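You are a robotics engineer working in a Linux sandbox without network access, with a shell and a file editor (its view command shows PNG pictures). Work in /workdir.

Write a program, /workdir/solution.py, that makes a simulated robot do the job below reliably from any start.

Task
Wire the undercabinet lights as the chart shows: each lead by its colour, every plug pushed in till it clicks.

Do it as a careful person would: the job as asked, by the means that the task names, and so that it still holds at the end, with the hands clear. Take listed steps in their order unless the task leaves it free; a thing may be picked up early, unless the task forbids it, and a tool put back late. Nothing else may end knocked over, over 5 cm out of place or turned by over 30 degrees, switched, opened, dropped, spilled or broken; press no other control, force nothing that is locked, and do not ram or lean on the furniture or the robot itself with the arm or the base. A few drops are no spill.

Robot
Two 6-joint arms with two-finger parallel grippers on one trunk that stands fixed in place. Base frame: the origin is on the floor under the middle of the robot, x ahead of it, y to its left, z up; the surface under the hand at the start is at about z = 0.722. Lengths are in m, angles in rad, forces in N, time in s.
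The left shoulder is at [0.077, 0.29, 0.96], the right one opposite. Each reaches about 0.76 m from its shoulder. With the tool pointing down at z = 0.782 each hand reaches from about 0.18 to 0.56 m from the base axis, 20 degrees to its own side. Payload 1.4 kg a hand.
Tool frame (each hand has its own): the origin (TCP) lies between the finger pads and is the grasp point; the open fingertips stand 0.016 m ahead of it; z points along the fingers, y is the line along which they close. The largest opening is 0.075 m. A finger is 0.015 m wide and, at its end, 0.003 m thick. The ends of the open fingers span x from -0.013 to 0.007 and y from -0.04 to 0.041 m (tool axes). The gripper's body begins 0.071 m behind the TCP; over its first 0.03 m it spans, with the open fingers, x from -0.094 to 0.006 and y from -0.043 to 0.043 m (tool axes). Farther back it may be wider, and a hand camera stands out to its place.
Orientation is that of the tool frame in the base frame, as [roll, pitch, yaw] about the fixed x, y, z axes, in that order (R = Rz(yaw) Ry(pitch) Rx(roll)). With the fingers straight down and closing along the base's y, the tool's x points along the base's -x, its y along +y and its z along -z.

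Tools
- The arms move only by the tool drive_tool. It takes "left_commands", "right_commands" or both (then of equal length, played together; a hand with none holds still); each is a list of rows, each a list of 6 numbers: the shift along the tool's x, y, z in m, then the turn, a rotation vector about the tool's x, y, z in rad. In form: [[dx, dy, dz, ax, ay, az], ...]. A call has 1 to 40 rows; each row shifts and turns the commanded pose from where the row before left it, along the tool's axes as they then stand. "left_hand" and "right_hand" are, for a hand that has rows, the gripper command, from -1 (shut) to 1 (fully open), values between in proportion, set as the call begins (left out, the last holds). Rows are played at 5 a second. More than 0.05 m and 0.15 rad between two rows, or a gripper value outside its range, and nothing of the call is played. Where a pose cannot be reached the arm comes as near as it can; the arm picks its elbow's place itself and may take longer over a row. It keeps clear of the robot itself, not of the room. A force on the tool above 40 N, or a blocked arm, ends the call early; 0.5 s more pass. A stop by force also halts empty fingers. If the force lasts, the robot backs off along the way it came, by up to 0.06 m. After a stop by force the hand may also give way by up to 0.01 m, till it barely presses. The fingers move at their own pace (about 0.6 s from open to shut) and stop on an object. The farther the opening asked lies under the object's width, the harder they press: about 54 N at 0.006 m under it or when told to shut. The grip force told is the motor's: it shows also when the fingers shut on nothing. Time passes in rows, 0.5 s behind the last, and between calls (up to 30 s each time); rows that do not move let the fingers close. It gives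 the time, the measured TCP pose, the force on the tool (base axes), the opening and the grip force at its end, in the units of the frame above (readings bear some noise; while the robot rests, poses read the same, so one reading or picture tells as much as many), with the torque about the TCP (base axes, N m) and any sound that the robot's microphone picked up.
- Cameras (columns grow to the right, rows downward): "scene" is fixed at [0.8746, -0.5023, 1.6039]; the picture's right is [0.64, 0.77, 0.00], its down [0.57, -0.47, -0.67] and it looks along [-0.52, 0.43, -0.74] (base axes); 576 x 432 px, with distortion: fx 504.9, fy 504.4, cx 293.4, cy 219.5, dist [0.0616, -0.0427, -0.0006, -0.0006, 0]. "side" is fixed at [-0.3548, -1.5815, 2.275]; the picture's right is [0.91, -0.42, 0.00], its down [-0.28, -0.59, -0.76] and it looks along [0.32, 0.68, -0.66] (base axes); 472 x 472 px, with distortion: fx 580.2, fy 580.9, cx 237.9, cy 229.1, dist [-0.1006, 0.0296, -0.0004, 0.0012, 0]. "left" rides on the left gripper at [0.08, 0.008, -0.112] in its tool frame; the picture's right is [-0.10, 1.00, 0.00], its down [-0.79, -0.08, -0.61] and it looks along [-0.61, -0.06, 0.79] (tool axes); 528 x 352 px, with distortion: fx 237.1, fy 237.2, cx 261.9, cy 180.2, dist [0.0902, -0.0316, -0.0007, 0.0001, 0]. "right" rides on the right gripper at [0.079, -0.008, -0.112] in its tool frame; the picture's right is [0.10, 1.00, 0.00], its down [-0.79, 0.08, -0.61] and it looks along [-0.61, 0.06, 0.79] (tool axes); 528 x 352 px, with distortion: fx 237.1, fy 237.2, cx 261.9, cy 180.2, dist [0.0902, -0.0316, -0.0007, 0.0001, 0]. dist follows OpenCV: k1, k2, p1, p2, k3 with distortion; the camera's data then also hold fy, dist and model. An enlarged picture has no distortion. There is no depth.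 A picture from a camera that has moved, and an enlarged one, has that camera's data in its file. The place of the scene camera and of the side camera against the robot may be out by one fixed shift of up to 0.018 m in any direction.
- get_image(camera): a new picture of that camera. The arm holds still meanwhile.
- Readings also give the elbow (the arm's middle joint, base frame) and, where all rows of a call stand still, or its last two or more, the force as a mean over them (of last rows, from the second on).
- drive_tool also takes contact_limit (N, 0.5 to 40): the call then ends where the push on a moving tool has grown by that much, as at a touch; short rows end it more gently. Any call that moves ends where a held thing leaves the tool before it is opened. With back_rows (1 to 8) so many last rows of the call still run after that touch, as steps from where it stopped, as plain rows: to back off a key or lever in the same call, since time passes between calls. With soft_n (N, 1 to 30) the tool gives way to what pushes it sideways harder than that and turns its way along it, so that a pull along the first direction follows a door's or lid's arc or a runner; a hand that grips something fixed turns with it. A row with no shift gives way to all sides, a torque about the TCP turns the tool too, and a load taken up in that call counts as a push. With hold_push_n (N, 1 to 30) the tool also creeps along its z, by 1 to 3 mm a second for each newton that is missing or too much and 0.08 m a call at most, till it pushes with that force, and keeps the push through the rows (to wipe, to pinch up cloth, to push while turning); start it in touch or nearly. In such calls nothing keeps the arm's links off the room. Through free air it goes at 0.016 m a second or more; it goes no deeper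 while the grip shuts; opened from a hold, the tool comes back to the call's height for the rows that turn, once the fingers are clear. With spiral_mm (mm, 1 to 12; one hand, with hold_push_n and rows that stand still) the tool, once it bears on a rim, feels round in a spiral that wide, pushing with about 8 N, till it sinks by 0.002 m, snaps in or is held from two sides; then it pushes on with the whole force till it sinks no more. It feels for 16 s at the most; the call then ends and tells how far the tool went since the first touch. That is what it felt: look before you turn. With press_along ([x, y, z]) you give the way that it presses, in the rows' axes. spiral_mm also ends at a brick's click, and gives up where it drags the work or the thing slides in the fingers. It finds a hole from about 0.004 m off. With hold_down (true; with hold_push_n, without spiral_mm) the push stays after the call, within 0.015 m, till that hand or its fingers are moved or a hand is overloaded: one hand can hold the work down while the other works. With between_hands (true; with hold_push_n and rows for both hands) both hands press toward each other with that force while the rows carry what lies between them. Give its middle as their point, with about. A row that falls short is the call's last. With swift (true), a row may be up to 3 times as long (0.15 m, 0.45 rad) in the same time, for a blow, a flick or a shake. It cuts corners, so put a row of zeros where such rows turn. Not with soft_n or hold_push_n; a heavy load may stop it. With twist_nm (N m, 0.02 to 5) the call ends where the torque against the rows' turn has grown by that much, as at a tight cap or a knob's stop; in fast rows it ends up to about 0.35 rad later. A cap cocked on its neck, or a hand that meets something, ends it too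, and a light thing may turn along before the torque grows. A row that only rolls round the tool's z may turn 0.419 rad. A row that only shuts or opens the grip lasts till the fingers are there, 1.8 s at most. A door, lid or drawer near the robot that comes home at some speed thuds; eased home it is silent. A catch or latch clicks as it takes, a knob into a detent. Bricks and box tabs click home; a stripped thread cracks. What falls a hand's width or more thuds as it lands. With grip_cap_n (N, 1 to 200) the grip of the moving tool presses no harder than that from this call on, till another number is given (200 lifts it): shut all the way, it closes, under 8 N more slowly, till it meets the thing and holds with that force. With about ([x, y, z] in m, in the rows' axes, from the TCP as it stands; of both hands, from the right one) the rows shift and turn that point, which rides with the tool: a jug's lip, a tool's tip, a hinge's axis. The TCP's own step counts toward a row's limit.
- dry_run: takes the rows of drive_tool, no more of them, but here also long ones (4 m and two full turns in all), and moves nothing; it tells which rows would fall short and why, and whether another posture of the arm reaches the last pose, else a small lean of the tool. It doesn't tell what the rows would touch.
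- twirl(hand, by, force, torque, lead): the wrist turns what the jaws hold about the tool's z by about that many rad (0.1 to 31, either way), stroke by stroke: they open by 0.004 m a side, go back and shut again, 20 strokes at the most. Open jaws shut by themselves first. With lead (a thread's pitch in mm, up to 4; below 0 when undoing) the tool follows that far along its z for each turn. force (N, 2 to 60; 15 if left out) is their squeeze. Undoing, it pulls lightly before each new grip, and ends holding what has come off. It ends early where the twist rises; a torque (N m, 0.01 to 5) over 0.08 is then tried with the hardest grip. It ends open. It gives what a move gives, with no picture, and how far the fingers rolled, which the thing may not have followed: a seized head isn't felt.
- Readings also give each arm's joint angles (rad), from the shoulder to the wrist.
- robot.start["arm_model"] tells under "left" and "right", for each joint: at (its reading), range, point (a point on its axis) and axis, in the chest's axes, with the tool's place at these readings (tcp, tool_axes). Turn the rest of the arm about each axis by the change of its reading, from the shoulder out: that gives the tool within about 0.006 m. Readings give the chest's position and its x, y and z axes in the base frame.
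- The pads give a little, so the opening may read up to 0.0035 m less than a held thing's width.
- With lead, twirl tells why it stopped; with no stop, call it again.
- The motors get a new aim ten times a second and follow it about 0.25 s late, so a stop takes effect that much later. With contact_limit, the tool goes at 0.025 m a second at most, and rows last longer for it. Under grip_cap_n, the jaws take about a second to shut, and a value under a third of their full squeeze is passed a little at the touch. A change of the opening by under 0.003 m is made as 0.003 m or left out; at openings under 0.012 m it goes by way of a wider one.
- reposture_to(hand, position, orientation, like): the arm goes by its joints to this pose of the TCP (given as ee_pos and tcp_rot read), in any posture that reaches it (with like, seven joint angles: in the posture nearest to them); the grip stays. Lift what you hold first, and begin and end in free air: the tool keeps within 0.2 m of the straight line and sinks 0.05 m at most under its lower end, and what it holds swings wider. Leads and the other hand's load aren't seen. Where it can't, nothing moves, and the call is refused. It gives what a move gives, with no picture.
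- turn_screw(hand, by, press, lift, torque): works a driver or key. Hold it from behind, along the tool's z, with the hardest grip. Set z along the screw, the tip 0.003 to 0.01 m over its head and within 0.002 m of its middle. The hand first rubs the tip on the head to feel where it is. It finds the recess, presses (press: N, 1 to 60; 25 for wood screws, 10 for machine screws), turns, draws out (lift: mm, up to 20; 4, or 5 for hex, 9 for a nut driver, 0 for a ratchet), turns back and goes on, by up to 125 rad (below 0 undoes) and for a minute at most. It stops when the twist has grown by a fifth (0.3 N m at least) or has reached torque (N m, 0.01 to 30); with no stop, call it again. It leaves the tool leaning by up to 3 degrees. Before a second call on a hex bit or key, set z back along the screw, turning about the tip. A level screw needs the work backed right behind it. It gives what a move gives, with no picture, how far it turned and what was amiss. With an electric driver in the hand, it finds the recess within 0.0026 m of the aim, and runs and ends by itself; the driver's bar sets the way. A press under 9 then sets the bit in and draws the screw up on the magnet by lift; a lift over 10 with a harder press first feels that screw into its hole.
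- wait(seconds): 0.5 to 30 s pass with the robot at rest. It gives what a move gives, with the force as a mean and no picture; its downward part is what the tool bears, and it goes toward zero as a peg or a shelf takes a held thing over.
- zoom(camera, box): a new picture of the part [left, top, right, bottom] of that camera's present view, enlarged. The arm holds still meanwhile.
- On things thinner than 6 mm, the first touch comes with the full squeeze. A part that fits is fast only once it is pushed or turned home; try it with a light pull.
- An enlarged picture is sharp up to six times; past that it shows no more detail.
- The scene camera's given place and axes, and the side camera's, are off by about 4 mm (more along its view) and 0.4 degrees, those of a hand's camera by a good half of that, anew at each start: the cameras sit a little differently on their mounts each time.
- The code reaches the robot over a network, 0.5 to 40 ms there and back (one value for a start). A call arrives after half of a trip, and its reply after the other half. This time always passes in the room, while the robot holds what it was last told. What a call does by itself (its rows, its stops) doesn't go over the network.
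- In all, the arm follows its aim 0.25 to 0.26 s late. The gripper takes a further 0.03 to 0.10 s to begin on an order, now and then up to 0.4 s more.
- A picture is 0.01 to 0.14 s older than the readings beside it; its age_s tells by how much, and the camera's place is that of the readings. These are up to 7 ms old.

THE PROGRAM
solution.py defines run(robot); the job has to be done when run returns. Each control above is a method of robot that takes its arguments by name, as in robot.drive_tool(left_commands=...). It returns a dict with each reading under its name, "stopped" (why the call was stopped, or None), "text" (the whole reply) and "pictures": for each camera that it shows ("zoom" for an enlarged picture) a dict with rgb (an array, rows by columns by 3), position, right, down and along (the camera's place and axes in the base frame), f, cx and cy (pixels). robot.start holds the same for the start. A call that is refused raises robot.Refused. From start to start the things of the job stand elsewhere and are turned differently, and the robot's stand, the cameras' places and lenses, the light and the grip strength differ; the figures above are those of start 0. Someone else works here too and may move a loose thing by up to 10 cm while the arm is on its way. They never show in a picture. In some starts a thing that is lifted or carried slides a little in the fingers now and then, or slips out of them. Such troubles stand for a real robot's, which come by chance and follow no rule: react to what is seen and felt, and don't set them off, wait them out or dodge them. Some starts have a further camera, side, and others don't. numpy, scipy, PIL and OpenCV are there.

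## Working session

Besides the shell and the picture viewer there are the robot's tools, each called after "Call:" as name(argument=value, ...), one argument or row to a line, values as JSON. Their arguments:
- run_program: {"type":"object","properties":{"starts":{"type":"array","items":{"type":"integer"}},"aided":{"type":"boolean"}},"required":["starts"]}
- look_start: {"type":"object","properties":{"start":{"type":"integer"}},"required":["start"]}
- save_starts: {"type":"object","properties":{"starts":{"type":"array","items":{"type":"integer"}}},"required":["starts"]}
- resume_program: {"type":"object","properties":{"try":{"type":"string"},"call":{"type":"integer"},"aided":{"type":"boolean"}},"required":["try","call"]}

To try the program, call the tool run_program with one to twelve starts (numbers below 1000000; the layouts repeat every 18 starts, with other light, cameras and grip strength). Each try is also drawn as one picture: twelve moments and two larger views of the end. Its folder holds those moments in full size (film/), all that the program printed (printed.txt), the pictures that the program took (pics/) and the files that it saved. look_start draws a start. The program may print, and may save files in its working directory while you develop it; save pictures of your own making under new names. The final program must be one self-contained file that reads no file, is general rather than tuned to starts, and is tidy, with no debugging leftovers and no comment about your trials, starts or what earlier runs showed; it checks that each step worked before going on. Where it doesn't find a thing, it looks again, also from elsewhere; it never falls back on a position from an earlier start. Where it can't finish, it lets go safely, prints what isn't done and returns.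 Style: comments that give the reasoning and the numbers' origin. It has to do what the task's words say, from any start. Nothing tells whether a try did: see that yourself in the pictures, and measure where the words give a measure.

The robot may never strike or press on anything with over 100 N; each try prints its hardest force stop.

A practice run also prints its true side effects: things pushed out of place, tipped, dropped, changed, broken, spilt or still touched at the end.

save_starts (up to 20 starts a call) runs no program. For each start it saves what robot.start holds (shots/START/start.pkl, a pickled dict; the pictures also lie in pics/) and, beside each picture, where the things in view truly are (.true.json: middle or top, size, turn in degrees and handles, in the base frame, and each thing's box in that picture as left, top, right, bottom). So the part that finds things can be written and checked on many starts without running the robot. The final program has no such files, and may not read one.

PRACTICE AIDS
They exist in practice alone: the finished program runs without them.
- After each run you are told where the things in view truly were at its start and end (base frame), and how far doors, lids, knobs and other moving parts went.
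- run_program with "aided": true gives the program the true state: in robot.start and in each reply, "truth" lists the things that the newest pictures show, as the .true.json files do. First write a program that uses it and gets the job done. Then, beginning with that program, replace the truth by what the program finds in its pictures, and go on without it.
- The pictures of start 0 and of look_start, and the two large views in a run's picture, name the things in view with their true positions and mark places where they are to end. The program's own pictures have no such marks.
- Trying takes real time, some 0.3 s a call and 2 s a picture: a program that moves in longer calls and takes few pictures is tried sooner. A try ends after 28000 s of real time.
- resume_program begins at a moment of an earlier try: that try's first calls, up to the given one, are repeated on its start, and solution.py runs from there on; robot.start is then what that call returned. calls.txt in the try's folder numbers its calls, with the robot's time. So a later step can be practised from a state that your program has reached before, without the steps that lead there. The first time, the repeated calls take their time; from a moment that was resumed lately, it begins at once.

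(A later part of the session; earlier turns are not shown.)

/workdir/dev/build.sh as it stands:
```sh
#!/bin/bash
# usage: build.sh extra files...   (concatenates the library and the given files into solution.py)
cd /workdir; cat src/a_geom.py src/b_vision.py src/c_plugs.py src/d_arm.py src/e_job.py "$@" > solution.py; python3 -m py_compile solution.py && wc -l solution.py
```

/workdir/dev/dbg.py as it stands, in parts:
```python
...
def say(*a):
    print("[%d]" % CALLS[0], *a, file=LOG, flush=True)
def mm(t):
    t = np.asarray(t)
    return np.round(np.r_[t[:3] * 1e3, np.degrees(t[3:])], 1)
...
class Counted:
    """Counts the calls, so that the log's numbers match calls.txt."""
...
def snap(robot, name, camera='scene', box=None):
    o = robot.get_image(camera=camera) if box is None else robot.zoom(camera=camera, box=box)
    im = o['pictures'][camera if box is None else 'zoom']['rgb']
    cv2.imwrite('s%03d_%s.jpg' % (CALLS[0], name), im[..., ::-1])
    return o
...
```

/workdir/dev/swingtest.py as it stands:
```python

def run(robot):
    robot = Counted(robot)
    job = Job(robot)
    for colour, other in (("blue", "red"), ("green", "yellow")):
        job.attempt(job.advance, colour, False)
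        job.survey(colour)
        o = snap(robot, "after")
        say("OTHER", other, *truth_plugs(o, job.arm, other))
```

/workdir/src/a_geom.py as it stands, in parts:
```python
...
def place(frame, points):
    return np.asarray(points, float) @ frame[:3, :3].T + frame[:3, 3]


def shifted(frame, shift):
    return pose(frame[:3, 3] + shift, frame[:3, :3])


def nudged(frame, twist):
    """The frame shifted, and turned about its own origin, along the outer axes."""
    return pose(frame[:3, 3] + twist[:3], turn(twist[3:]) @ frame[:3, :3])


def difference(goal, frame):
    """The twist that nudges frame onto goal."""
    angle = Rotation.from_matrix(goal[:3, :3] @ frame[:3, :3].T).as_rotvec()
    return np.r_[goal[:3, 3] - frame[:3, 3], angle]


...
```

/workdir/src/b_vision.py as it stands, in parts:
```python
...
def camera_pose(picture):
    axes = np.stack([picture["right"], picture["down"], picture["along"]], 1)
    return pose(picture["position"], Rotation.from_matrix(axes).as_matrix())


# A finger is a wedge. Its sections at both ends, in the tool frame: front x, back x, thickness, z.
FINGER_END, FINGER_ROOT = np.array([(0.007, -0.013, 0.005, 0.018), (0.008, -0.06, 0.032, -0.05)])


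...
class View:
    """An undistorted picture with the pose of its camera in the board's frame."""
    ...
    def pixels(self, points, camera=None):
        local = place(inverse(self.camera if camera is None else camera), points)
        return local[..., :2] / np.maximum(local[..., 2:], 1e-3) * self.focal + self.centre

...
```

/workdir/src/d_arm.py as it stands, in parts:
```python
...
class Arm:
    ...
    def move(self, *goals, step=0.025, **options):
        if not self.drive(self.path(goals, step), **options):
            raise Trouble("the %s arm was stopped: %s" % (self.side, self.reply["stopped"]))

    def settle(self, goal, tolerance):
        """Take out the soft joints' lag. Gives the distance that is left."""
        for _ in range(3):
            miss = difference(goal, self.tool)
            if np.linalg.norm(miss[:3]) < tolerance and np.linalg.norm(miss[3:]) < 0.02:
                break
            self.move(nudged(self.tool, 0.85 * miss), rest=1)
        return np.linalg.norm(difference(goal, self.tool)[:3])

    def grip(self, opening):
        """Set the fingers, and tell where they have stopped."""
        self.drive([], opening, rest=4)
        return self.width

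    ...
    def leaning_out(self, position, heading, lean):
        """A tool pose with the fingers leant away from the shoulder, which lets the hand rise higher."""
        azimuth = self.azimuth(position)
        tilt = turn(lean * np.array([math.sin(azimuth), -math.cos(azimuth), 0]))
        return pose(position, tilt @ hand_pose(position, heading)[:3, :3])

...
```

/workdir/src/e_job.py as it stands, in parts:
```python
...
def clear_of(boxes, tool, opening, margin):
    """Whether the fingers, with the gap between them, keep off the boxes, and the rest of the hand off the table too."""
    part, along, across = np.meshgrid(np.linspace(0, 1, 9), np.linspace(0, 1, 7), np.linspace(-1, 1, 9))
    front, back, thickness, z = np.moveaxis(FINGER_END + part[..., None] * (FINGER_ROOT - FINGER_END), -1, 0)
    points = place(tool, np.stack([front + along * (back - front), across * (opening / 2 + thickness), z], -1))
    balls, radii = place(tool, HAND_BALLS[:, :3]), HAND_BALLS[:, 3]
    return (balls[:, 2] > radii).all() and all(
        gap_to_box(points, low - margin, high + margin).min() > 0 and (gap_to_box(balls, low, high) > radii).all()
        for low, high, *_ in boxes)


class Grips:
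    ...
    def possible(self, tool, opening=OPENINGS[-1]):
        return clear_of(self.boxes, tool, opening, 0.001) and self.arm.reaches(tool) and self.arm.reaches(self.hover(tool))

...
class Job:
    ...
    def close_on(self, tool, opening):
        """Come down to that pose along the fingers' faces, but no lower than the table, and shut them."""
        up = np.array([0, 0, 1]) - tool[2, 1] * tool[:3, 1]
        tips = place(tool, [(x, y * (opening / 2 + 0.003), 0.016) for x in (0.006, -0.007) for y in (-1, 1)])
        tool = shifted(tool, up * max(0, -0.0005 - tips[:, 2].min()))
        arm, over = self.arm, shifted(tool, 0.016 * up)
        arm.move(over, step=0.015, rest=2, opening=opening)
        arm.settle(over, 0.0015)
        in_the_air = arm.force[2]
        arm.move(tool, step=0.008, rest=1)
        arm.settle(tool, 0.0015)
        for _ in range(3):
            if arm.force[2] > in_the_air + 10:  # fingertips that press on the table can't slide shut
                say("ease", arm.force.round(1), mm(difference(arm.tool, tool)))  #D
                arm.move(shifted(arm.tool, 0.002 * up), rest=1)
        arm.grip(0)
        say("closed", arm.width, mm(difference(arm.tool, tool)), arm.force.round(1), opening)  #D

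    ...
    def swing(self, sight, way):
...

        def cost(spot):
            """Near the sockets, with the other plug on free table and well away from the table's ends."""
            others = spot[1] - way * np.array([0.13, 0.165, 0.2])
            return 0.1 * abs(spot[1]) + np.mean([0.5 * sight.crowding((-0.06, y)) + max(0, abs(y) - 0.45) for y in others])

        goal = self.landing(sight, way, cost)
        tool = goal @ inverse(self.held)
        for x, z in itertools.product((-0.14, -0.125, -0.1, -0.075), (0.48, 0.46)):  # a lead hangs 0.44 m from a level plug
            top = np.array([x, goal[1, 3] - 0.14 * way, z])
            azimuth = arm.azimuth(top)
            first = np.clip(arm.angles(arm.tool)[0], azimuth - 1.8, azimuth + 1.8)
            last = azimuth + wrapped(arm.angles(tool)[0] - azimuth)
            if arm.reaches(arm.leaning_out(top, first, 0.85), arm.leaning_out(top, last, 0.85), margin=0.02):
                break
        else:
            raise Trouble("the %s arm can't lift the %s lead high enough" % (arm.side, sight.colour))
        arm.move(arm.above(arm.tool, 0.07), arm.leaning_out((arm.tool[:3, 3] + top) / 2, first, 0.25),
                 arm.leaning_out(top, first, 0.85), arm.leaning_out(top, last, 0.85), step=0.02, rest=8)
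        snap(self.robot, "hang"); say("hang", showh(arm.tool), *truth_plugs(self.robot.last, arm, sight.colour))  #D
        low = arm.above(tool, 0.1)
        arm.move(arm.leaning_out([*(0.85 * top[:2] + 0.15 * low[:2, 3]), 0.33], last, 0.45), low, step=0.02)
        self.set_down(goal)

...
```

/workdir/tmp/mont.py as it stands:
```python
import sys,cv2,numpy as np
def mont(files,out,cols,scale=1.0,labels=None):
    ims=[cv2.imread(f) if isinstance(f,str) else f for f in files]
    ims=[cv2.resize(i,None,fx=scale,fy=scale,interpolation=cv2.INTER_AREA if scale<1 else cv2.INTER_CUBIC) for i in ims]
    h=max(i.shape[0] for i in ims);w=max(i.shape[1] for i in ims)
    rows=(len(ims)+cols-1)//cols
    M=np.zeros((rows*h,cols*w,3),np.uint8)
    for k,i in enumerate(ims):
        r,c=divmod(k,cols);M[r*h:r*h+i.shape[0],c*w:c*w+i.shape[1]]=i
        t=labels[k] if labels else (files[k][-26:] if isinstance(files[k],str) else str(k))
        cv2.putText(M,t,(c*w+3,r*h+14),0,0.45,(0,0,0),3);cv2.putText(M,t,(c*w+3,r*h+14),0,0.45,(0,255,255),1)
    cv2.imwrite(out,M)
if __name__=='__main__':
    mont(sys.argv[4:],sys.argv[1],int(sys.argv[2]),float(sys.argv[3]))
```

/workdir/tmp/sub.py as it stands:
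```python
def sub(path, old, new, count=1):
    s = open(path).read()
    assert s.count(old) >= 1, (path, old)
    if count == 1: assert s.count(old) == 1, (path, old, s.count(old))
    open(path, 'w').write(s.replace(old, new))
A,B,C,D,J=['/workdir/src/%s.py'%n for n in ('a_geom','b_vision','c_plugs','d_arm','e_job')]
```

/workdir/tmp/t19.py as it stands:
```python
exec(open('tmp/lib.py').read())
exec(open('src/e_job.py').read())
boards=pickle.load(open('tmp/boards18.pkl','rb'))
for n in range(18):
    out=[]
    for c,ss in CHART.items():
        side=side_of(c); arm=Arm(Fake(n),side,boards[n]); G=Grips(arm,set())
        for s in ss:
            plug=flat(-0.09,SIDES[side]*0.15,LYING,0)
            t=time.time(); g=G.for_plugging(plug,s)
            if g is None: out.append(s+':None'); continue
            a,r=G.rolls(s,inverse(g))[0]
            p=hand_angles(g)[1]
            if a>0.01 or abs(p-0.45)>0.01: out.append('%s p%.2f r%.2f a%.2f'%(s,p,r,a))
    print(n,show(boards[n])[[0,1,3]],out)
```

```bash
cd /workdir; for s in 3 5 8 13 16 21 23 26 1 2 7 9; do r=runs/018_start$s; echo == $s; grep "landing\|hang\|SURVEY\|TROUBLE\|closed\|STOPPED\|ease" $r/log.txt | cut -c1-200 | sed 's/\(SURVEY.*\)truth.*/\1/'; done; python3 tmp/mont.py tmp/m.jpg 4 0.6 $(for s in 3 5 8 13 16 21 23 26 1 2 7 9; do ls runs/018_start$s/s*_after.jpg | tail -1; done)
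```

```text
== 3
[23] SURVEY blue [-71.5 235.6   7.5 149.6  -1.8   1.6] [-49.8 271.4   7.4 149.5  -1.5   1.2] 
[31] closed 0.0132 [-0.1 -1.4  0.5 -0.3  0.3 -0.1] [-5.  -1.   3.1] 0.032
[31] landing [-110.    40.     6.9  -98.6    0.     0. ] -1.0
[34] hang [-143.7  180.3  476.7   80.3    2.5  -47.9] [-139.  186.  472.  -10.   95.] [-95. 201.  62. -25.  22.]
[47] SURVEY blue [-108.3   42.1    7.3  -77.     1.2   -1.2] [ -97.   199.6   16.4 -159.3   40.1  -27.9] 
[71] SURVEY green [-136.6 -267.8    7.4 -176.3   -1.8   -1.1] [-133.5 -309.4    7.6 -176.8   -2.6   -0.9] 
[77] closed 0.0132 [ 0.7  0.9  0.6  0.1  0.1 -0. ] [-3.5 -1.6  2.3] 0.032
[77] landing [-110.   -40.     6.9  118.2    0.     0. ] 1.0
[80] hang [-142.8 -177.7  474.4  -66.9  -13.1   46.1] [-119. -225.   29.   -6.    7.] [-147. -167.  472. -157.   94.]
[93] SURVEY green [-108.5  -37.8    9.5   67.1    0.8   27.9] [-112.9 -235.1    8.   -17.5    4.4   -0.8] 
== 5
[23] SURVEY blue [-192.2  213.2    7.2 -151.9   -1.2    0.9] [-211.8  250.2    7.6 -151.5   -2.5    1.7] 
[31] closed 0.013 [ 0.9  0.6 -0.2 -0.3 -0.4 -0. ] [ 2.9 -1.4  1.9] 0.032
[31] landing [-110.    40.     6.9 -114.6    0.     0. ] -1.0
[34] hang [-144.   178.8  475.4   69.4  -11.8  -46.3] [-140.  171.  473.  -21.   92.] [ -93.  227.   39. -176.    3.]
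[47] SURVEY blue [-96.   37.6  10.3 -86.6  -9.7 -11.8] [-105.5  250.9    7.3   72.9    1.     1.4] 
[71] SURVEY green [-182.9 -279.     7.4  146.4   -1.7   -0.8] [-205.9 -313.7    7.7  145.7   -2.8   -1. ] 
[77] closed 0.013 [ 0.8  0.8 -0.5  0.  -0.2 -0. ] [-2.1  0.6  3. ] 0.032
[77] landing [-110.   -40.     6.9   85.4    0.     0. ] 1.0
[80] hang [-140.8 -179.6  475.7  -98.8   -9.8   46.9] [ -96. -225.   34.  -23.    7.] [-133. -182.  472.  172.   90.]
[93] SURVEY green [-63.3 -68.9   8.3  65.   -4.9   2.2] [-151.2 -241.5    7.4  -92.     1.6   -1.7] 
== 8
[23] SURVEY blue [-185.6  362.5    7.2  151.4   -0.9   -1.4] [-165.8  399.2    7.8  151.7   -3.1    1.8] 
[33] closed 0.013 [-0.   0.4  0.1  0.   0.1 -0.3] [-0.1  1.1  1.7] 0.032
[33] landing [-110.    40.     6.9 -104.8    0.     0. ] -1.0
[36] hang [-141.6  182.4  477.9   82.6  -17.1  -45.8] [-129.  183.  473.   -8.   95.] [-91. 223.  36. 180.   8.]
[49] SURVEY blue [-105.9   36.6   11.3  -68.1    8.3   58.3] [-94.1 224.6   7.5   9.1   2.3  -0.8] 
[73] SURVEY green [-110.2 -298.8    7.2 -171.7   -0.9   -0.8] [-104.  -340.     7.3 -171.9   -1.1   -1.1] 
[82] closed 0.013 [ 1.3 -0.9 -0.5 -0.3 -0.2  0. ] [ 1.  -0.1  0.7] 0.027
[82] landing [-110.   -40.     6.9   99.5    0.     0. ] 1.0
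[85] hang [-143.8 -181.   477.5  -86.7  -16.    45.9] [-118. -226.   28.  -20.    4.] [-143. -175.  476. -177.   94.]
[98] SURVEY green [-108.5  -42.6    9.7   73.6    0.8   34.3] [ -86.1 -231.9    7.5   -6.     2.4    0.6] 
== 13
[23] SURVEY blue [-127.   320.8    7.7  166.9   -1.9    3.3] [-116.7  361.8    7.4  165.9   -1.4   -1.7] 
[32] closed 0.0131 [-0.7  0.1  0.   0.2 -0.1  0.1] [ 1.8 -0.3  3.1] 0.032
[32] landing [-110.    40.     6.9 -101.7    0.     0. ] -1.0
[35] hang [-142.9  180.9  474.3   84.3  -14.7  -45.9] [-131.  168.  471.   -6.   93.] [ -85.  268.   38. -127.   13.]
[48] SURVEY blue [-113.2   37.5   11.5  -95.7   20.3   -2. ] [-142.6   39.5    9.1 -114.3   -5.3   -9.3] 
[72] SURVEY green [-125.5 -278.3    7.   159.3   -0.3   -0.4] [-140.2 -317.2    7.3  158.9   -1.3   -0.7] 
[77] closed 0.013 [-0.3  1.1  0.4  0.2 -0.1 -0.1] [ 1.7 -1.5  3.4] 0.032
[77] landing [-110.   -40.     6.9  103.9    0.     0. ] 1.0
[80] hang [-140.3 -182.5  476.   -83.6  -16.7   45.8] [ -95. -242.   29.  -14.    3.] [-127. -188.  472. -173.   95.]
[93] SURVEY green [-108.6  -33.5    9.7   64.4   12.6    0.1] [ -69.2 -251.2    7.6  -18.6    2.5   -1. ] 
== 16
[23] SURVEY blue [-54.4 272.3   7.4 160.2  -1.    2.4] [-39.9 311.5   7.3 160.1  -0.7   2.4] 
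[28] closed 0.013 [ 0.1 -0.3 -0.1 -0.3 -0.3  0.2] [-1.3 -0.5  4.5] 0.032
[28] landing [-110.    40.     6.9 -116.2    0.     0. ] -1.0
[31] hang [-141.1  180.9  476.8   69.4  -12.2  -46.8] [-135.  183.  475.  -21.  105.] [ -86.  219.   33. -131.   28.]
[44] SURVEY blue [-110.3   33.3    9.5  -53.9    1.2  -26.9] [-86.  204.7   9.6  37.    0.6  33.3] 
[68] SURVEY green [ -77.8 -238.6    7.2  168.3   -1.1   -0.7] [ -86.  -279.6    7.1  168.3   -0.6   -1. ] 
[75] STOPPED stops so far: 1 / stopped in row 2 (right hand): the arm was blocked (hand on something outside); the commanded pose is now the measured one
[75] TROUBLE the right arm was stopped: stopped in row 2 (right hand): the arm was blocked (hand on something outside); the commanded pose is now the measured one
[86] SURVEY green [ -77.1 -238.5    7.2  168.4   -0.9   -0.8] [ -85.2 -279.6    7.   168.5    0.    -1. ] 
== 21
[23] SURVEY blue [-71.7 234.9   7.3 149.5  -0.8   1.9] [-50.  270.8   7.3 149.6  -0.9   2.2] 
[30] ease [-12.7  -2.3  32.9] [-4.4 -0.   0.3 -0.1  1.1  0.5]
[31] ease [-12.5  -2.4  30.5] [-3.8 -0.   1.  -0.   1.   0.5]
[32] ease [-11.8  -2.8  29.7] [-2.7 -0.2  3.  -0.   0.7  0.5]
[34] STOPPED stops so far: 1, the hardest at 40 N / stopped in row 1 (left hand): the force on the tool passed its limit at 40 N (the readings are from after the stop); the commanded pose is now the m
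[34] closed 0.0194 [-2.1  0.5  4.2  0.2  0.6  0.5] [-6.4 -1.8  4.6] 0.027
[34] landing [-110.    40.     6.9  -97.3    0.     0. ] -1.0
[37] hang [-142.8  180.6  476.7   81.2    3.1  -48.3] [ -49.  269.    7. -120.   90.] [ -70.  234.    7. -121.   90.]
[50] SURVEY blue [-71.6 235.    7.3 149.3  -0.7   2. ] [-50.7 269.5   7.4 150.1  -0.9   2.4] 
[74] SURVEY green [-136.6 -267.7    7.5 -176.6   -2.3   -0.9] [-133.6 -309.3    7.5 -176.9   -2.6   -0.5] 
[79] closed 0.013 [-0.1  0.  -0.4  0.1 -0.2 -0.3] [3.9 1.4 3.2] 0.032
[79] landing [-110.   -40.     6.9  111.4    0.     0. ] 1.0
[82] hang [-142.7 -181.   476.7  -77.2  -22.9   43.3] [-102. -223.   27.   -9.    9.] [-138. -178.  474. -167.  100.]
[95] SURVEY green [-108.5  -37.8    9.8   71.7    3.8   21.5] [ -92.9 -232.4    7.5   -4.7    2.4    0.8] 
== 23
[23] SURVEY blue [-192.1  213.4    7.3 -151.9   -1.2    1.3] [-211.7  250.3    7.6 -151.5   -2.1    1.7] 
[31] closed 0.0131 [ 2.4 -1.9 -0.3 -0.2 -0.4  0.2] [ 2.6 -1.2  4.4] 0.032
[31] landing [-110.    40.     6.9 -115.7    0.     0. ] -1.0
[34] hang [-142.6  179.9  474.2   69.2  -12.8  -46. ] [-129.  172.  472.  -21.   92.] [ -83.  227.   38. -176.    3.]
[47] SURVEY blue [-94.5  37.9   9.2 -83.9  -6.8  -6.2] [-104.1  250.7    7.2   71.2    0.8    1.1] 
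[71] SURVEY green [-183.1 -279.     7.3  146.4   -1.1   -1.1] [-206.1 -313.7    7.6  145.7   -2.7   -0.9] 
[76] closed 0.0131 [ 0.3  0.5  0.2 -0.1 -0.1  0. ] [-2.8  1.   5.1] 0.032
[76] landing [-110.   -40.     6.9   85.5    0.     0. ] 1.0
[79] hang [-140.5 -181.6  475.7  -99.    -9.6   47.2] [-110. -244.   35.  -26.    3.] [-127. -183.  474.  171.   90.]
[92] SURVEY green [-100.5  -42.3    8.8   87.7   -7.2    2.6] [-138.1 -248.5    7.3  -79.3    1.3   -1.1] 
== 26
[23] SURVEY blue [-185.5  361.7    7.3  151.3   -1.1   -1.5] [-165.8  398.4    7.6  151.7   -2.     2. ] 
[31] closed 0.0129 [ 0.4 -0.1  0.2  0.2 -0.  -0.3] [ 4.4 -0.3  1.8] 0.032
[31] landing [-110.    40.     6.9 -104.6    0.     0. ] -1.0
[34] hang [-144.   184.5  477.9   81.9  -17.   -45.8] [-132.  184.  475.   -8.   95.] [-111.  213.   36.  179.    6.]
[47] SURVEY blue [-109.5   30.7   13.   -52.8   29.1   -0.3] [-81.3 203.8   7.3   1.5   1.4  -0.6] 
[71] SURVEY green [-110.9 -298.4    7.3 -171.8   -1.1   -1. ] [-104.5 -339.9    7.1 -171.5   -0.4   -0.8] 
[79] closed 0.0129 [-0.6 -0.3 -0.6 -0.1  0.2  0.5] [-3.6 -0.4  2.3] 0.027
[79] landing [-110.   -40.     6.9   99.2    0.     0. ] 1.0
[82] hang [-142.9 -180.3  477.9  -86.4  -15.4   46.2] [-120. -228.   29.  -19.    4.] [-145. -177.  476. -176.   94.]
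[95] SURVEY green [-108.5  -41.1    9.8   77.     1.2   34.6] [ -86.3 -229.8    8.   -12.4    1.8   -6.1] 
== 1
[23] SURVEY blue [ -36.4  326.8    7.2 -177.5   -0.4    2.1] [ -37.3  368.5    7.2 -177.4    0.3   -1.7] 
[30] closed 0.0129 [-0.1  0.7  1.3  0.2  0.1  0.1] [4.9 0.2 8.2] 0.032
[30] landing [-110.    40.     6.9  -84.4    0.     0. ] -1.0
[33] hang [-144.5  179.8  469.8  100.4  -10.3  -47.4] [-132.  178.  468.   10.   91.] [-112.  232.   34. -164.    3.]
[46] SURVEY blue [-74.7  57.8   7.3 -81.8  -0.7  -2.3] [-134.   244.7    7.4   85.8    1.5    1.4] 
[70] SURVEY green [-146.7 -211.7    7.2  151.    -1.     0.6] [-167.2 -248.     7.3  150.5   -1.3   -1. ] 
[75] closed 0.0132 [-0.1  0.4 -0.6 -0.  -0.2 -0.1] [4.3 0.4 4.4] 0.032
[75] landing [-110.   -40.     6.9  107.4    0.     0. ] 1.0
[78] hang [-139.4 -184.1  476.8  -82.   -22.7   43.4] [ -89. -238.   30.  -13.    3.] [-126. -179.  475. -172.   99.]
[91] SURVEY green [-107.8  -32.4    8.8   58.     8.1    0.8] [ -98.9 -247.4    7.   -35.5    0.3    0.5] 
== 2
[23] SURVEY blue [ -47.5  295.2    7.3 -142.3    1.9   -0.3] [ -73.   328.5    7.3 -142.7    1.5    1.1] 
[28] closed 0.013 [ 0.2 -0.4  0.3 -0.3  0.3  0.4] [2.1 0.5 5.9] 0.032
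[28] landing [-110.    40.     6.9  -98.4    0.     0. ] -1.0
[31] hang [-145.5  182.5  472.4   88.2  -14.9  -46.5] [-148.  175.  472.   -1.   94.] [-131.  238.   35. -153.    3.]
[44] SURVEY blue [-106.7   39.3    8.8  -59.4    7.    -2.2] [-94.6 258.4   7.1  14.7  -0.   -2. ] 
[68] SURVEY green [-129.1 -204.8    7.7  146.4   -2.9   -1.1] [-152.5 -239.6    7.8  146.2   -2.4    3.1] 
[76] closed 0.0131 [ 0.4  1.1  1.   0.  -0.1 -0.4] [1.7 0.2 0.9] 0.032
[76] landing [-110.   -40.     6.9  114.2    0.     0. ] 1.0
[79] hang [-141.7 -181.   475.9  -69.7   -8.5   47.3] [ -83. -247.   34.  -11.    3.] [-127. -186.  472. -159.   89.]
[92] SURVEY green [-69.  -49.1  10.5  39.6 -14.7  -2.7] [-111.  -261.1    7.4  -72.2    1.6   -1.2] 
== 7
[23] SURVEY blue [-156.8  354.9    7.1 -170.4   -0.2   -1.4] [-163.9  396.     7.2 -170.2    0.7   -1.2] 
[28] closed 0.0132 [ 0.3  0.5  0.5  0.  -0.1  0.3] [ 4.4 -0.2  1.3] 0.032
[28] landing [-110.    40.     6.9 -115.     0.     0. ] -1.0
[31] hang [-139.9  182.6  475.6   71.3  -13.9  -46.5] [-125.  172.  474.  -19.   93.] [-109.  195.   37.  178.    7.]
[44] SURVEY blue [-93.5  41.    9.2 -96.2  -8.8  -2.2] [-86.9 249.6   7.1  67.4   0.8   0.6] 
[68] SURVEY green [-159.5 -201.4    7.5  179.5   -2.    -1.3] [-159.6 -243.1    7.4  179.2   -1.5   -1.5] 
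[74] closed 0.0132 [ 0.8  0.   0.4 -0.1 -0.1 -0.2] [-3.4  1.   1.8] 0.032
[74] landing [-110.   -40.     6.9   86.1    0.     0. ] 1.0
[77] hang [-142.4 -180.3  476.9  -98.1   -9.7   47. ] [-121. -239.   37.  -45.   18.] [-129. -183.  474.  173.   90.]
[90] SURVEY green [-107.2  -39.6    9.7   69.2    1.1   32.8] [-133.5 -217.3    7.1  -27.6    0.2   -1.5] 
== 9
[23] SURVEY blue [-163.8  326.8    7.6  176.1   -1.7    2.9] [-160.1  368.9    7.4  174.9   -1.5   -1.7] 
[29] closed 0.013 [-0.1 -0.1  0.7  0.2  0.1  0.2] [-2.6 -0.2  3.8] 0.032
[29] landing [-110.    40.     6.9  -92.     0.     0. ] -1.0
[32] hang [-142.8  178.2  474.6   93.4  -13.3  -46.2] [-133.  184.  471.    3.   93.] [-130.  280.   38. -170.    5.]
[45] SURVEY blue [-102.9   41.3    7.3  -88.9    1.1   -1.4] [-84.6 205.9   7.1  36.6   0.9   0.4] 
[69] SURVEY green [-100.  -286.6    7.1  152.9   -1.1   -0.3] [-119.1 -323.7    7.3  152.6   -1.6   -0.7] 
[74] closed 0.013 [-1.2  0.  -0.7 -0.1  0.1 -0.4] [-0.4 -0.7  4.8] 0.032
[74] landing [-110.   -40.     6.9  110.6    0.     0. ] 1.0
[77] hang [-142.4 -182.4  474.3  -74.5  -11.    47.3] [ -98. -229.   34.  -13.    3.] [-136. -173.  473. -164.   91.]
[90] SURVEY green [-108.5  -37.7    7.4   80.9    1.6    1. ] [-108.3 -251.5    7.8  -50.4    3.5    1. ] 
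```

View /workdir/tmp/m.jpg

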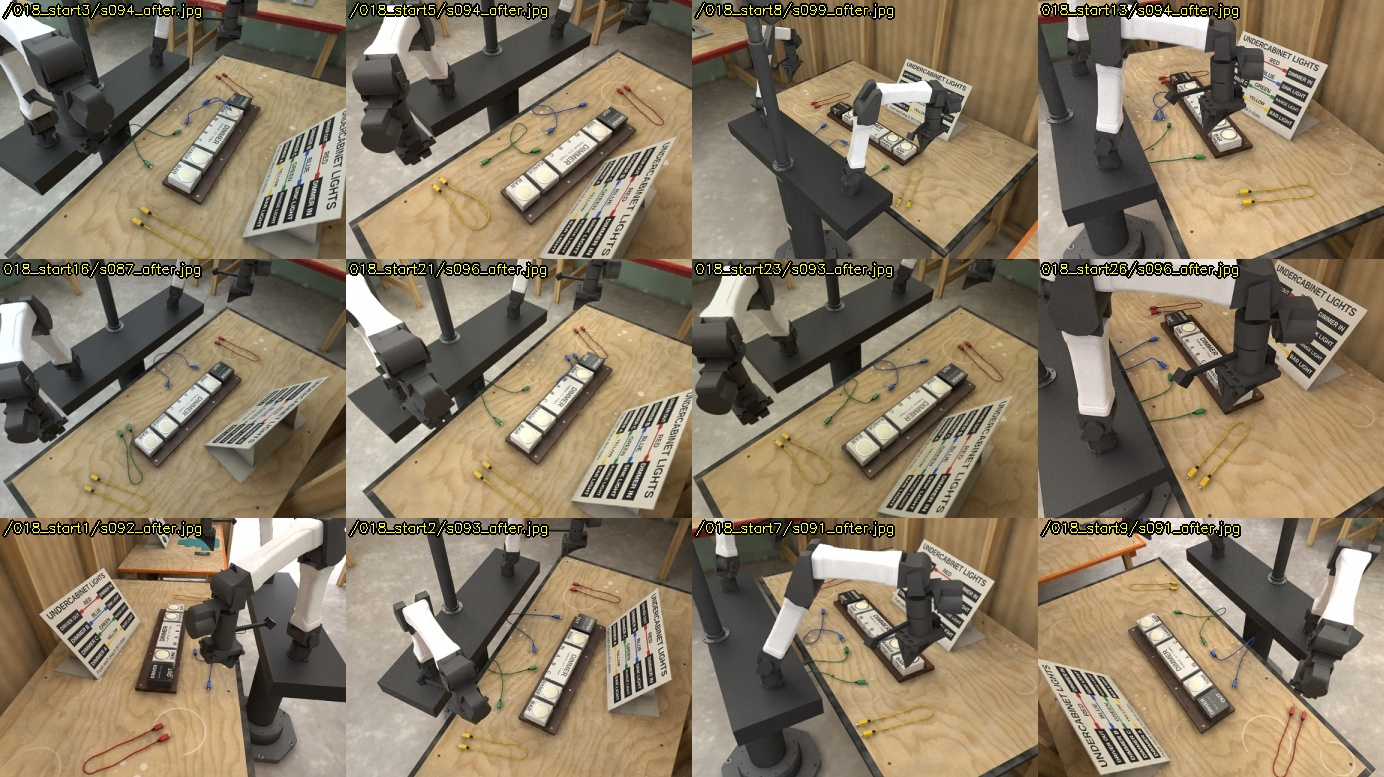

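```bash
cd /workdir && cat > dev/peek.py <<'EOF'

def run(robot):
    robot = Counted(robot)
    o = robot.wait(seconds=0.5)
    side = "left" if abs(o["left_contact_force"][2]) > abs(o["right_contact_force"][2]) else "right"
    print(o["text"])
    tcp = np.array(o[side + "_ee_pos"])
    for cam in ("scene", "side"):
        try:
            p = robot.get_image(camera=cam)["pictures"][cam]
        except Exception as e:
            print(cam, e); continue
        u, v = View(p, camera_pose(p)).pixels(tcp + [0.03, 0, 0.04])
        h = 60 if cam == "scene" else 40
        snap(robot, cam, cam, [int(u - h * 4 / 3), int(v - h), int(u + h * 4 / 3), int(v + h)])
    snap(robot, "hand", side)
EOF
dev/build.sh dev/dbg.py dev/peek.py; sed -n 24,35p runs/018_start21/calls.txt;  sed -n 68,77p runs/018_start16/calls.txt
```

```text
1705 solution.py
24 42.2 s drive_tool
25 42.2 s zoom
26 43.9 s drive_tool
27 45.0 s drive_tool
28 46.0 s drive_tool
29 46.9 s drive_tool
30 47.8 s drive_tool
31 48.7 s drive_tool
32 49.7 s drive_tool
33 50.6 s drive_tool
34 51.4 s drive_tool
35 60.1 s drive_tool
68 109.3 s zoom
69 112.9 s drive_tool
70 113.0 s zoom
71 114.6 s drive_tool
72 115.7 s drive_tool
73 116.7 s drive_tool
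74 117.6 s drive_tool
75 119.0 s drive_tool
76 119.0 s get_image
77 120.3 s drive_tool
```

Call:
resume_program(
  try="018_start21",
  call=30,
)

```text
start 21: the program ran to its end; ended at 49 s after 6 calls; force stops 0; side effects: none; picture: runs/019_start21/film.png
truly, at the start (base frame, m): red lead middle [0.408, 0.5, 0.725]; red plug middle [0.302, 0.578, 0.729], turned -117.0 degrees; red plug middle [0.283, 0.541, 0.729], turned -117.0 degrees; blue lead middle [0.412, 0.251, 0.749]; blue plug middle [0.38, 0.374, 0.729], turned -121.0 degrees; blue plug middle [0.358, 0.338, 0.729], turned -121.0 degrees; green lead middle [0.423, -0.199, 0.725]; green plug middle [0.293, -0.166, 0.729], turned -86.0 degrees; green plug middle [0.296, -0.208, 0.729], turned -86.0 degrees; yellow lead middle [0.554, -0.298, 0.725]; yellow plug middle [0.423, -0.286, 0.729], turned -86.0 degrees; yellow plug middle [0.426, -0.328, 0.729], turned -86.0 degrees
truly, at the end (base frame, m): red lead middle [0.408, 0.5, 0.725]; red plug middle [0.283, 0.541, 0.729], turned -117.0 degrees; blue lead middle [0.412, 0.251, 0.749]; blue plug middle [0.38, 0.374, 0.729], turned -121.0 degrees; blue plug middle [0.358, 0.338, 0.729], turned -121.0 degrees; green lead middle [0.423, -0.199, 0.725]; green plug middle [0.293, -0.166, 0.729], turned -86.0 degrees; green plug middle [0.296, -0.208, 0.729], turned -86.0 degrees; yellow lead middle [0.554, -0.298, 0.725]; yellow plug middle [0.423, -0.286, 0.729], turned -86.0 degrees; yellow plug middle [0.426, -0.328, 0.729], turned -86.0 degrees
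time_s: 48.8
left_ee_pos: [0.3756, 0.3702, 0.7336]
left_tcp_rot: [-3.077, 0.14, 2.624]
left_contact_force: [-12.9, -2.4, 33.0]
left_mean force: [-13.03, -2.52, 32.84]
left_wrist_torque: [0.29, -2.36, -0.09]
left_width: 0.0264
left_gripper_force: 0.0
left_joint angles: [-0.202, 0.644, 0.0, 2.037, 0.398, 1.429, -0.721]
left_elbow: [0.2349, 0.3359, 1.1711]
right_ee_pos: [0.289, -0.4499, 0.9306]
right_tcp_rot: [-3.137, 0.001, 2.635]
right_contact_force: [0.4, 0.2, -0.3]
right_mean force: [0.1, 0.14, -0.04]
right_wrist_torque: [-0.03, 0.06, 0.0]
right_width: 0.0749
right_gripper_force: 0.0
right_joint angles: [-0.567, 0.19, 0.0, 1.813, 1.138, 1.576, -0.061]
right_elbow: [0.119, -0.338, 1.219]
chest position: [-0.0006, -0.0004, 0.96]
chest axes: [[1.0, 0.0, 0.0008], [0.0, 1.0, 0.0005], [-0.0008, -0.0005, 1.0]]
```

Call:
resume_program(
  try="018_start16",
  call=74,
)

```text
start 16: the program ran to its end; ended at 119 s after 6 calls; force stops 0; side effects: none; picture: runs/020_start16/film.png
truly, at the start (base frame, m): red lead middle [0.448, 0.402, 0.725]; red plug middle [0.316, 0.408, 0.729], turned -83.0 degrees; red plug middle [0.321, 0.366, 0.729], turned -83.0 degrees; blue lead middle [0.482, 0.196, 0.751]; blue plug middle [0.39, 0.265, 0.729], turned -110.0 degrees; blue plug middle [0.375, 0.225, 0.729], turned -110.0 degrees; green lead middle [0.458, -0.367, 0.725]; green plug middle [0.352, -0.287, 0.729], turned -101.0 degrees; green plug middle [0.344, -0.328, 0.729], turned -101.0 degrees; yellow lead middle [0.542, -0.479, 0.725]; yellow plug middle [0.414, -0.507, 0.729], turned -69.0 degrees; yellow plug middle [0.429, -0.546, 0.729], turned -69.0 degrees
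truly, at the end (base frame, m): red lead middle [0.448, 0.402, 0.725]; red plug middle [0.316, 0.408, 0.729], turned -83.0 degrees; red plug middle [0.321, 0.366, 0.729], turned -83.0 degrees; blue lead middle [0.219, 0.091, 0.727]; blue plug middle [0.319, -0.015, 0.731], turned 36.0 degrees; blue plug middle [0.343, 0.157, 0.732], turned 127.0 degrees; green lead middle [0.458, -0.367, 0.725]; green plug middle [0.352, -0.287, 0.729], turned -101.0 degrees; green plug middle [0.344, -0.328, 0.729], turned -101.0 degrees; yellow lead middle [0.542, -0.479, 0.725]; yellow plug middle [0.414, -0.507, 0.729], turned -69.0 degrees; yellow plug middle [0.429, -0.546, 0.729], turned -69.0 degrees
time_s: 118.6
left_ee_pos: [0.2895, 0.4572, 0.9307]
left_tcp_rot: [-3.141, -0.005, -2.648]
left_contact_force: [-0.6, -0.2, 0.6]
left_mean force: [-0.81, -0.4, 0.49]
left_wrist_torque: [-0.01, 0.04, -0.03]
left_width: 0.0
left_gripper_force: 44.1
left_joint angles: [-0.585, 0.211, 0.0, 1.789, 1.147, 1.573, -0.091]
left_elbow: [0.1232, 0.3419, 1.2178]
right_ee_pos: [0.3414, -0.3243, 0.7422]
right_tcp_rot: [3.114, -0.222, 2.935]
right_contact_force: [-5.7, -5.2, 29.5]
right_mean force: [-5.01, -4.9, 29.43]
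right_wrist_torque: [0.66, -2.8, -0.32]
right_width: 0.0317
right_gripper_force: 0.1
right_joint angles: [-0.126, 0.768, 0.0, 1.855, 0.738, 1.525, 0.079]
right_elbow: [0.262, -0.325, 1.15]
chest position: [-0.0006, 0.0005, 0.9599]
chest axes: [[1.0, 0.0, 0.0005], [0.0, 1.0, -0.0002], [-0.0005, 0.0002, 1.0]]
```

```bash
cd /workdir && ls runs/019_start21 runs/020_start16; python3 tmp/mont.py tmp/m.jpg 3 0.9 runs/019_start21/s0*.jpg runs/020_start16/s0*.jpg
```

```text
runs/019_start21:
calls.txt
film
film.png
log.txt
pics
printed.txt
s003_scene.jpg
s005_side.jpg
s006_hand.jpg
solution.py

runs/020_start16:
calls.txt
film
film.png
log.txt
pics
printed.txt
s003_scene.jpg
s005_side.jpg
s006_hand.jpg
solution.py
```

View /workdir/tmp/m.jpg

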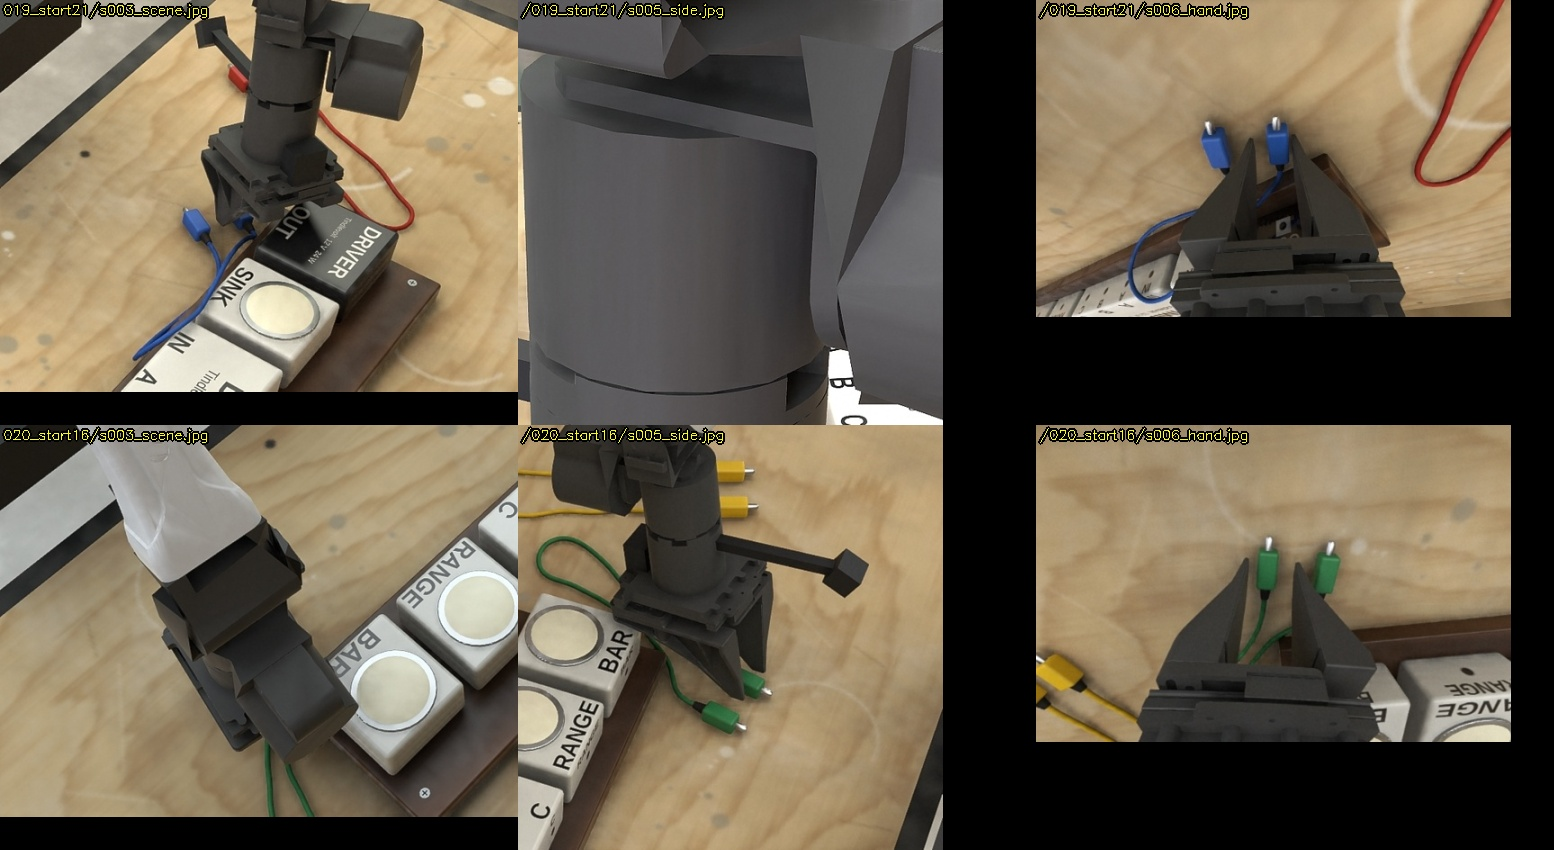

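```bash
cd /workdir && python3 - <<'EOF'
exec(open('tmp/sub.py').read())
sub(J, '''    part, along, across = np.meshgrid(np.linspace(0, 1, 9), np.linspace(0, 1, 7), np.linspace(-1, 1, 9))
    front, back, thickness, z = np.moveaxis(FINGER_END + part[..., None] * (FINGER_ROOT - FINGER_END), -1, 0)
    points = place(tool, np.stack([front + along * (back - front), across * (opening / 2 + thickness), z], -1))
''', '''    sections = np.vstack([np.linspace(FINGER_END, FINGER_ROOT, 9), FINGER_RACK])
    points = place(tool, [(x, y * (opening / 2 + thickness), z) for front, back, thickness, z in sections
                          for x in np.linspace(front, back, 7) for y in np.linspace(-1, 1, 9)])
''')
sub(B, '''# A finger is a wedge. Its sections at both ends, in the tool frame: front x, back x, thickness, z.
FINGER_END, FINGER_ROOT = np.array([(0.007, -0.013, 0.005, 0.018), (0.008, -0.06, 0.032, -0.05)])
''', '''# A finger is a wedge on a rack as deep as the gripper's body. Sections in the tool frame: front x, back x,
# thickness, z.
FINGER_END, FINGER_ROOT, FINGER_RACK = np.array([
    (0.007, -0.013, 0.005, 0.018), (0.008, -0.06, 0.032, -0.05), (0.008, -0.094, 0.036, -0.052)])
''')
sub(J, 'clear_of(self.boxes, tool, opening, 0.001)', 'clear_of(self.boxes, tool, opening, 0.003)', 2)
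sub(J, '''        in_the_air = arm.force[2]
        arm.move(tool, step=0.008, rest=1)
        arm.settle(tool, 0.0015)
        for _ in range(3):
            if arm.force[2] > in_the_air + 10:  # fingertips that press on the table can't slide shut
                say("ease", arm.force.round(1), mm(difference(arm.tool, tool)))  #D
                arm.move(shifted(arm.tool, 0.002 * up), rest=1)
        arm.grip(0)
''', '''        in_the_air = arm.force[2]
        arm.move(tool, step=0.008, rest=1)
        arm.settle(tool, 0.0015, in_the_air + 8)  # fingertips that press on the table can't slide shut
        arm.move(opening=0, rest=4)
''')
sub(D, '''    def settle(self, goal, tolerance):
        """Take out the soft joints' lag. Gives the distance that is left."""
        for _ in range(3):
            miss = difference(goal, self.tool)
            if np.linalg.norm(miss[:3]) < tolerance and np.linalg.norm(miss[3:]) < 0.02:
                break
            self.move(nudged(self.tool, 0.85 * miss), rest=1)
        return np.linalg.norm(difference(goal, self.tool)[:3])
''', '''    def settle(self, goal, support=math.inf):
        """Take out the soft joints' lag, unless something bears the hand up with over support newtons."""
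        for _ in range(3):
            miss = difference(goal, self.tool)
            if self.force[2] > support or np.linalg.norm(miss[:3]) < 0.0015 and np.linalg.norm(miss[3:]) < 0.02:
                break
            self.move(nudged(self.tool, 0.85 * miss), rest=1)
''')
sub(J, 'arm.settle(over, 0.0015)', 'arm.settle(over)')
sub(J, 'arm.settle(tool, 0.0015, in_the_air + 8)', 'arm.settle(tool, in_the_air + 8)')
sub(J, 'itertools.product((-0.14, -0.125, -0.1, -0.075), (0.48, 0.46))', 'itertools.product((-0.12, -0.1, -0.075), (0.48, 0.46))')
sub(J, '''        arm.move(arm.leaning_out([*(0.85 * top[:2] + 0.15 * low[:2, 3]), 0.33], last, 0.45), low, step=0.02)
''', '''        # Drawing back as the other plug touches down tips it over toward the board.
        arm.move(arm.leaning_out(top - [0.04, 0, 0.14], last, 0.5), low, step=0.02)
''')
EOF
dev/build.sh dev/dbg.py dev/swingtest.py; python3 tmp/t19.py | head -3
cat > tmp/swings.sh <<'EOF'
for r in "$@"; do echo == $r; grep "hang\|SURVEY\|TROUBLE\|closed\|STOPPED\|CORD" $r/log.txt | cut -c1-200 | sed 's/\(SURVEY.*\)truth.*/\1/' | awk '/hang/{h=1} /closed|TROUBLE|STOPPED|CORD|hang/{print} /SURVEY/{if(h)print; h=0}'; done
EOF
```

```text
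1696 solution.py
0 [424.4  -1.5   2. ] ['DIMMER IN p0.37 r-0.00 a0.00', 'DRIVER OUT p0.37 r-0.00 a0.00', 'DIMMER B p0.37 r-0.00 a0.00', 'SINK p0.37 r-0.00 a0.00']
1 [474.  104.4   0. ] ['DIMMER A p0.62 r0.00 a0.00']
2 [432.4   3.8  -2.5] []
```

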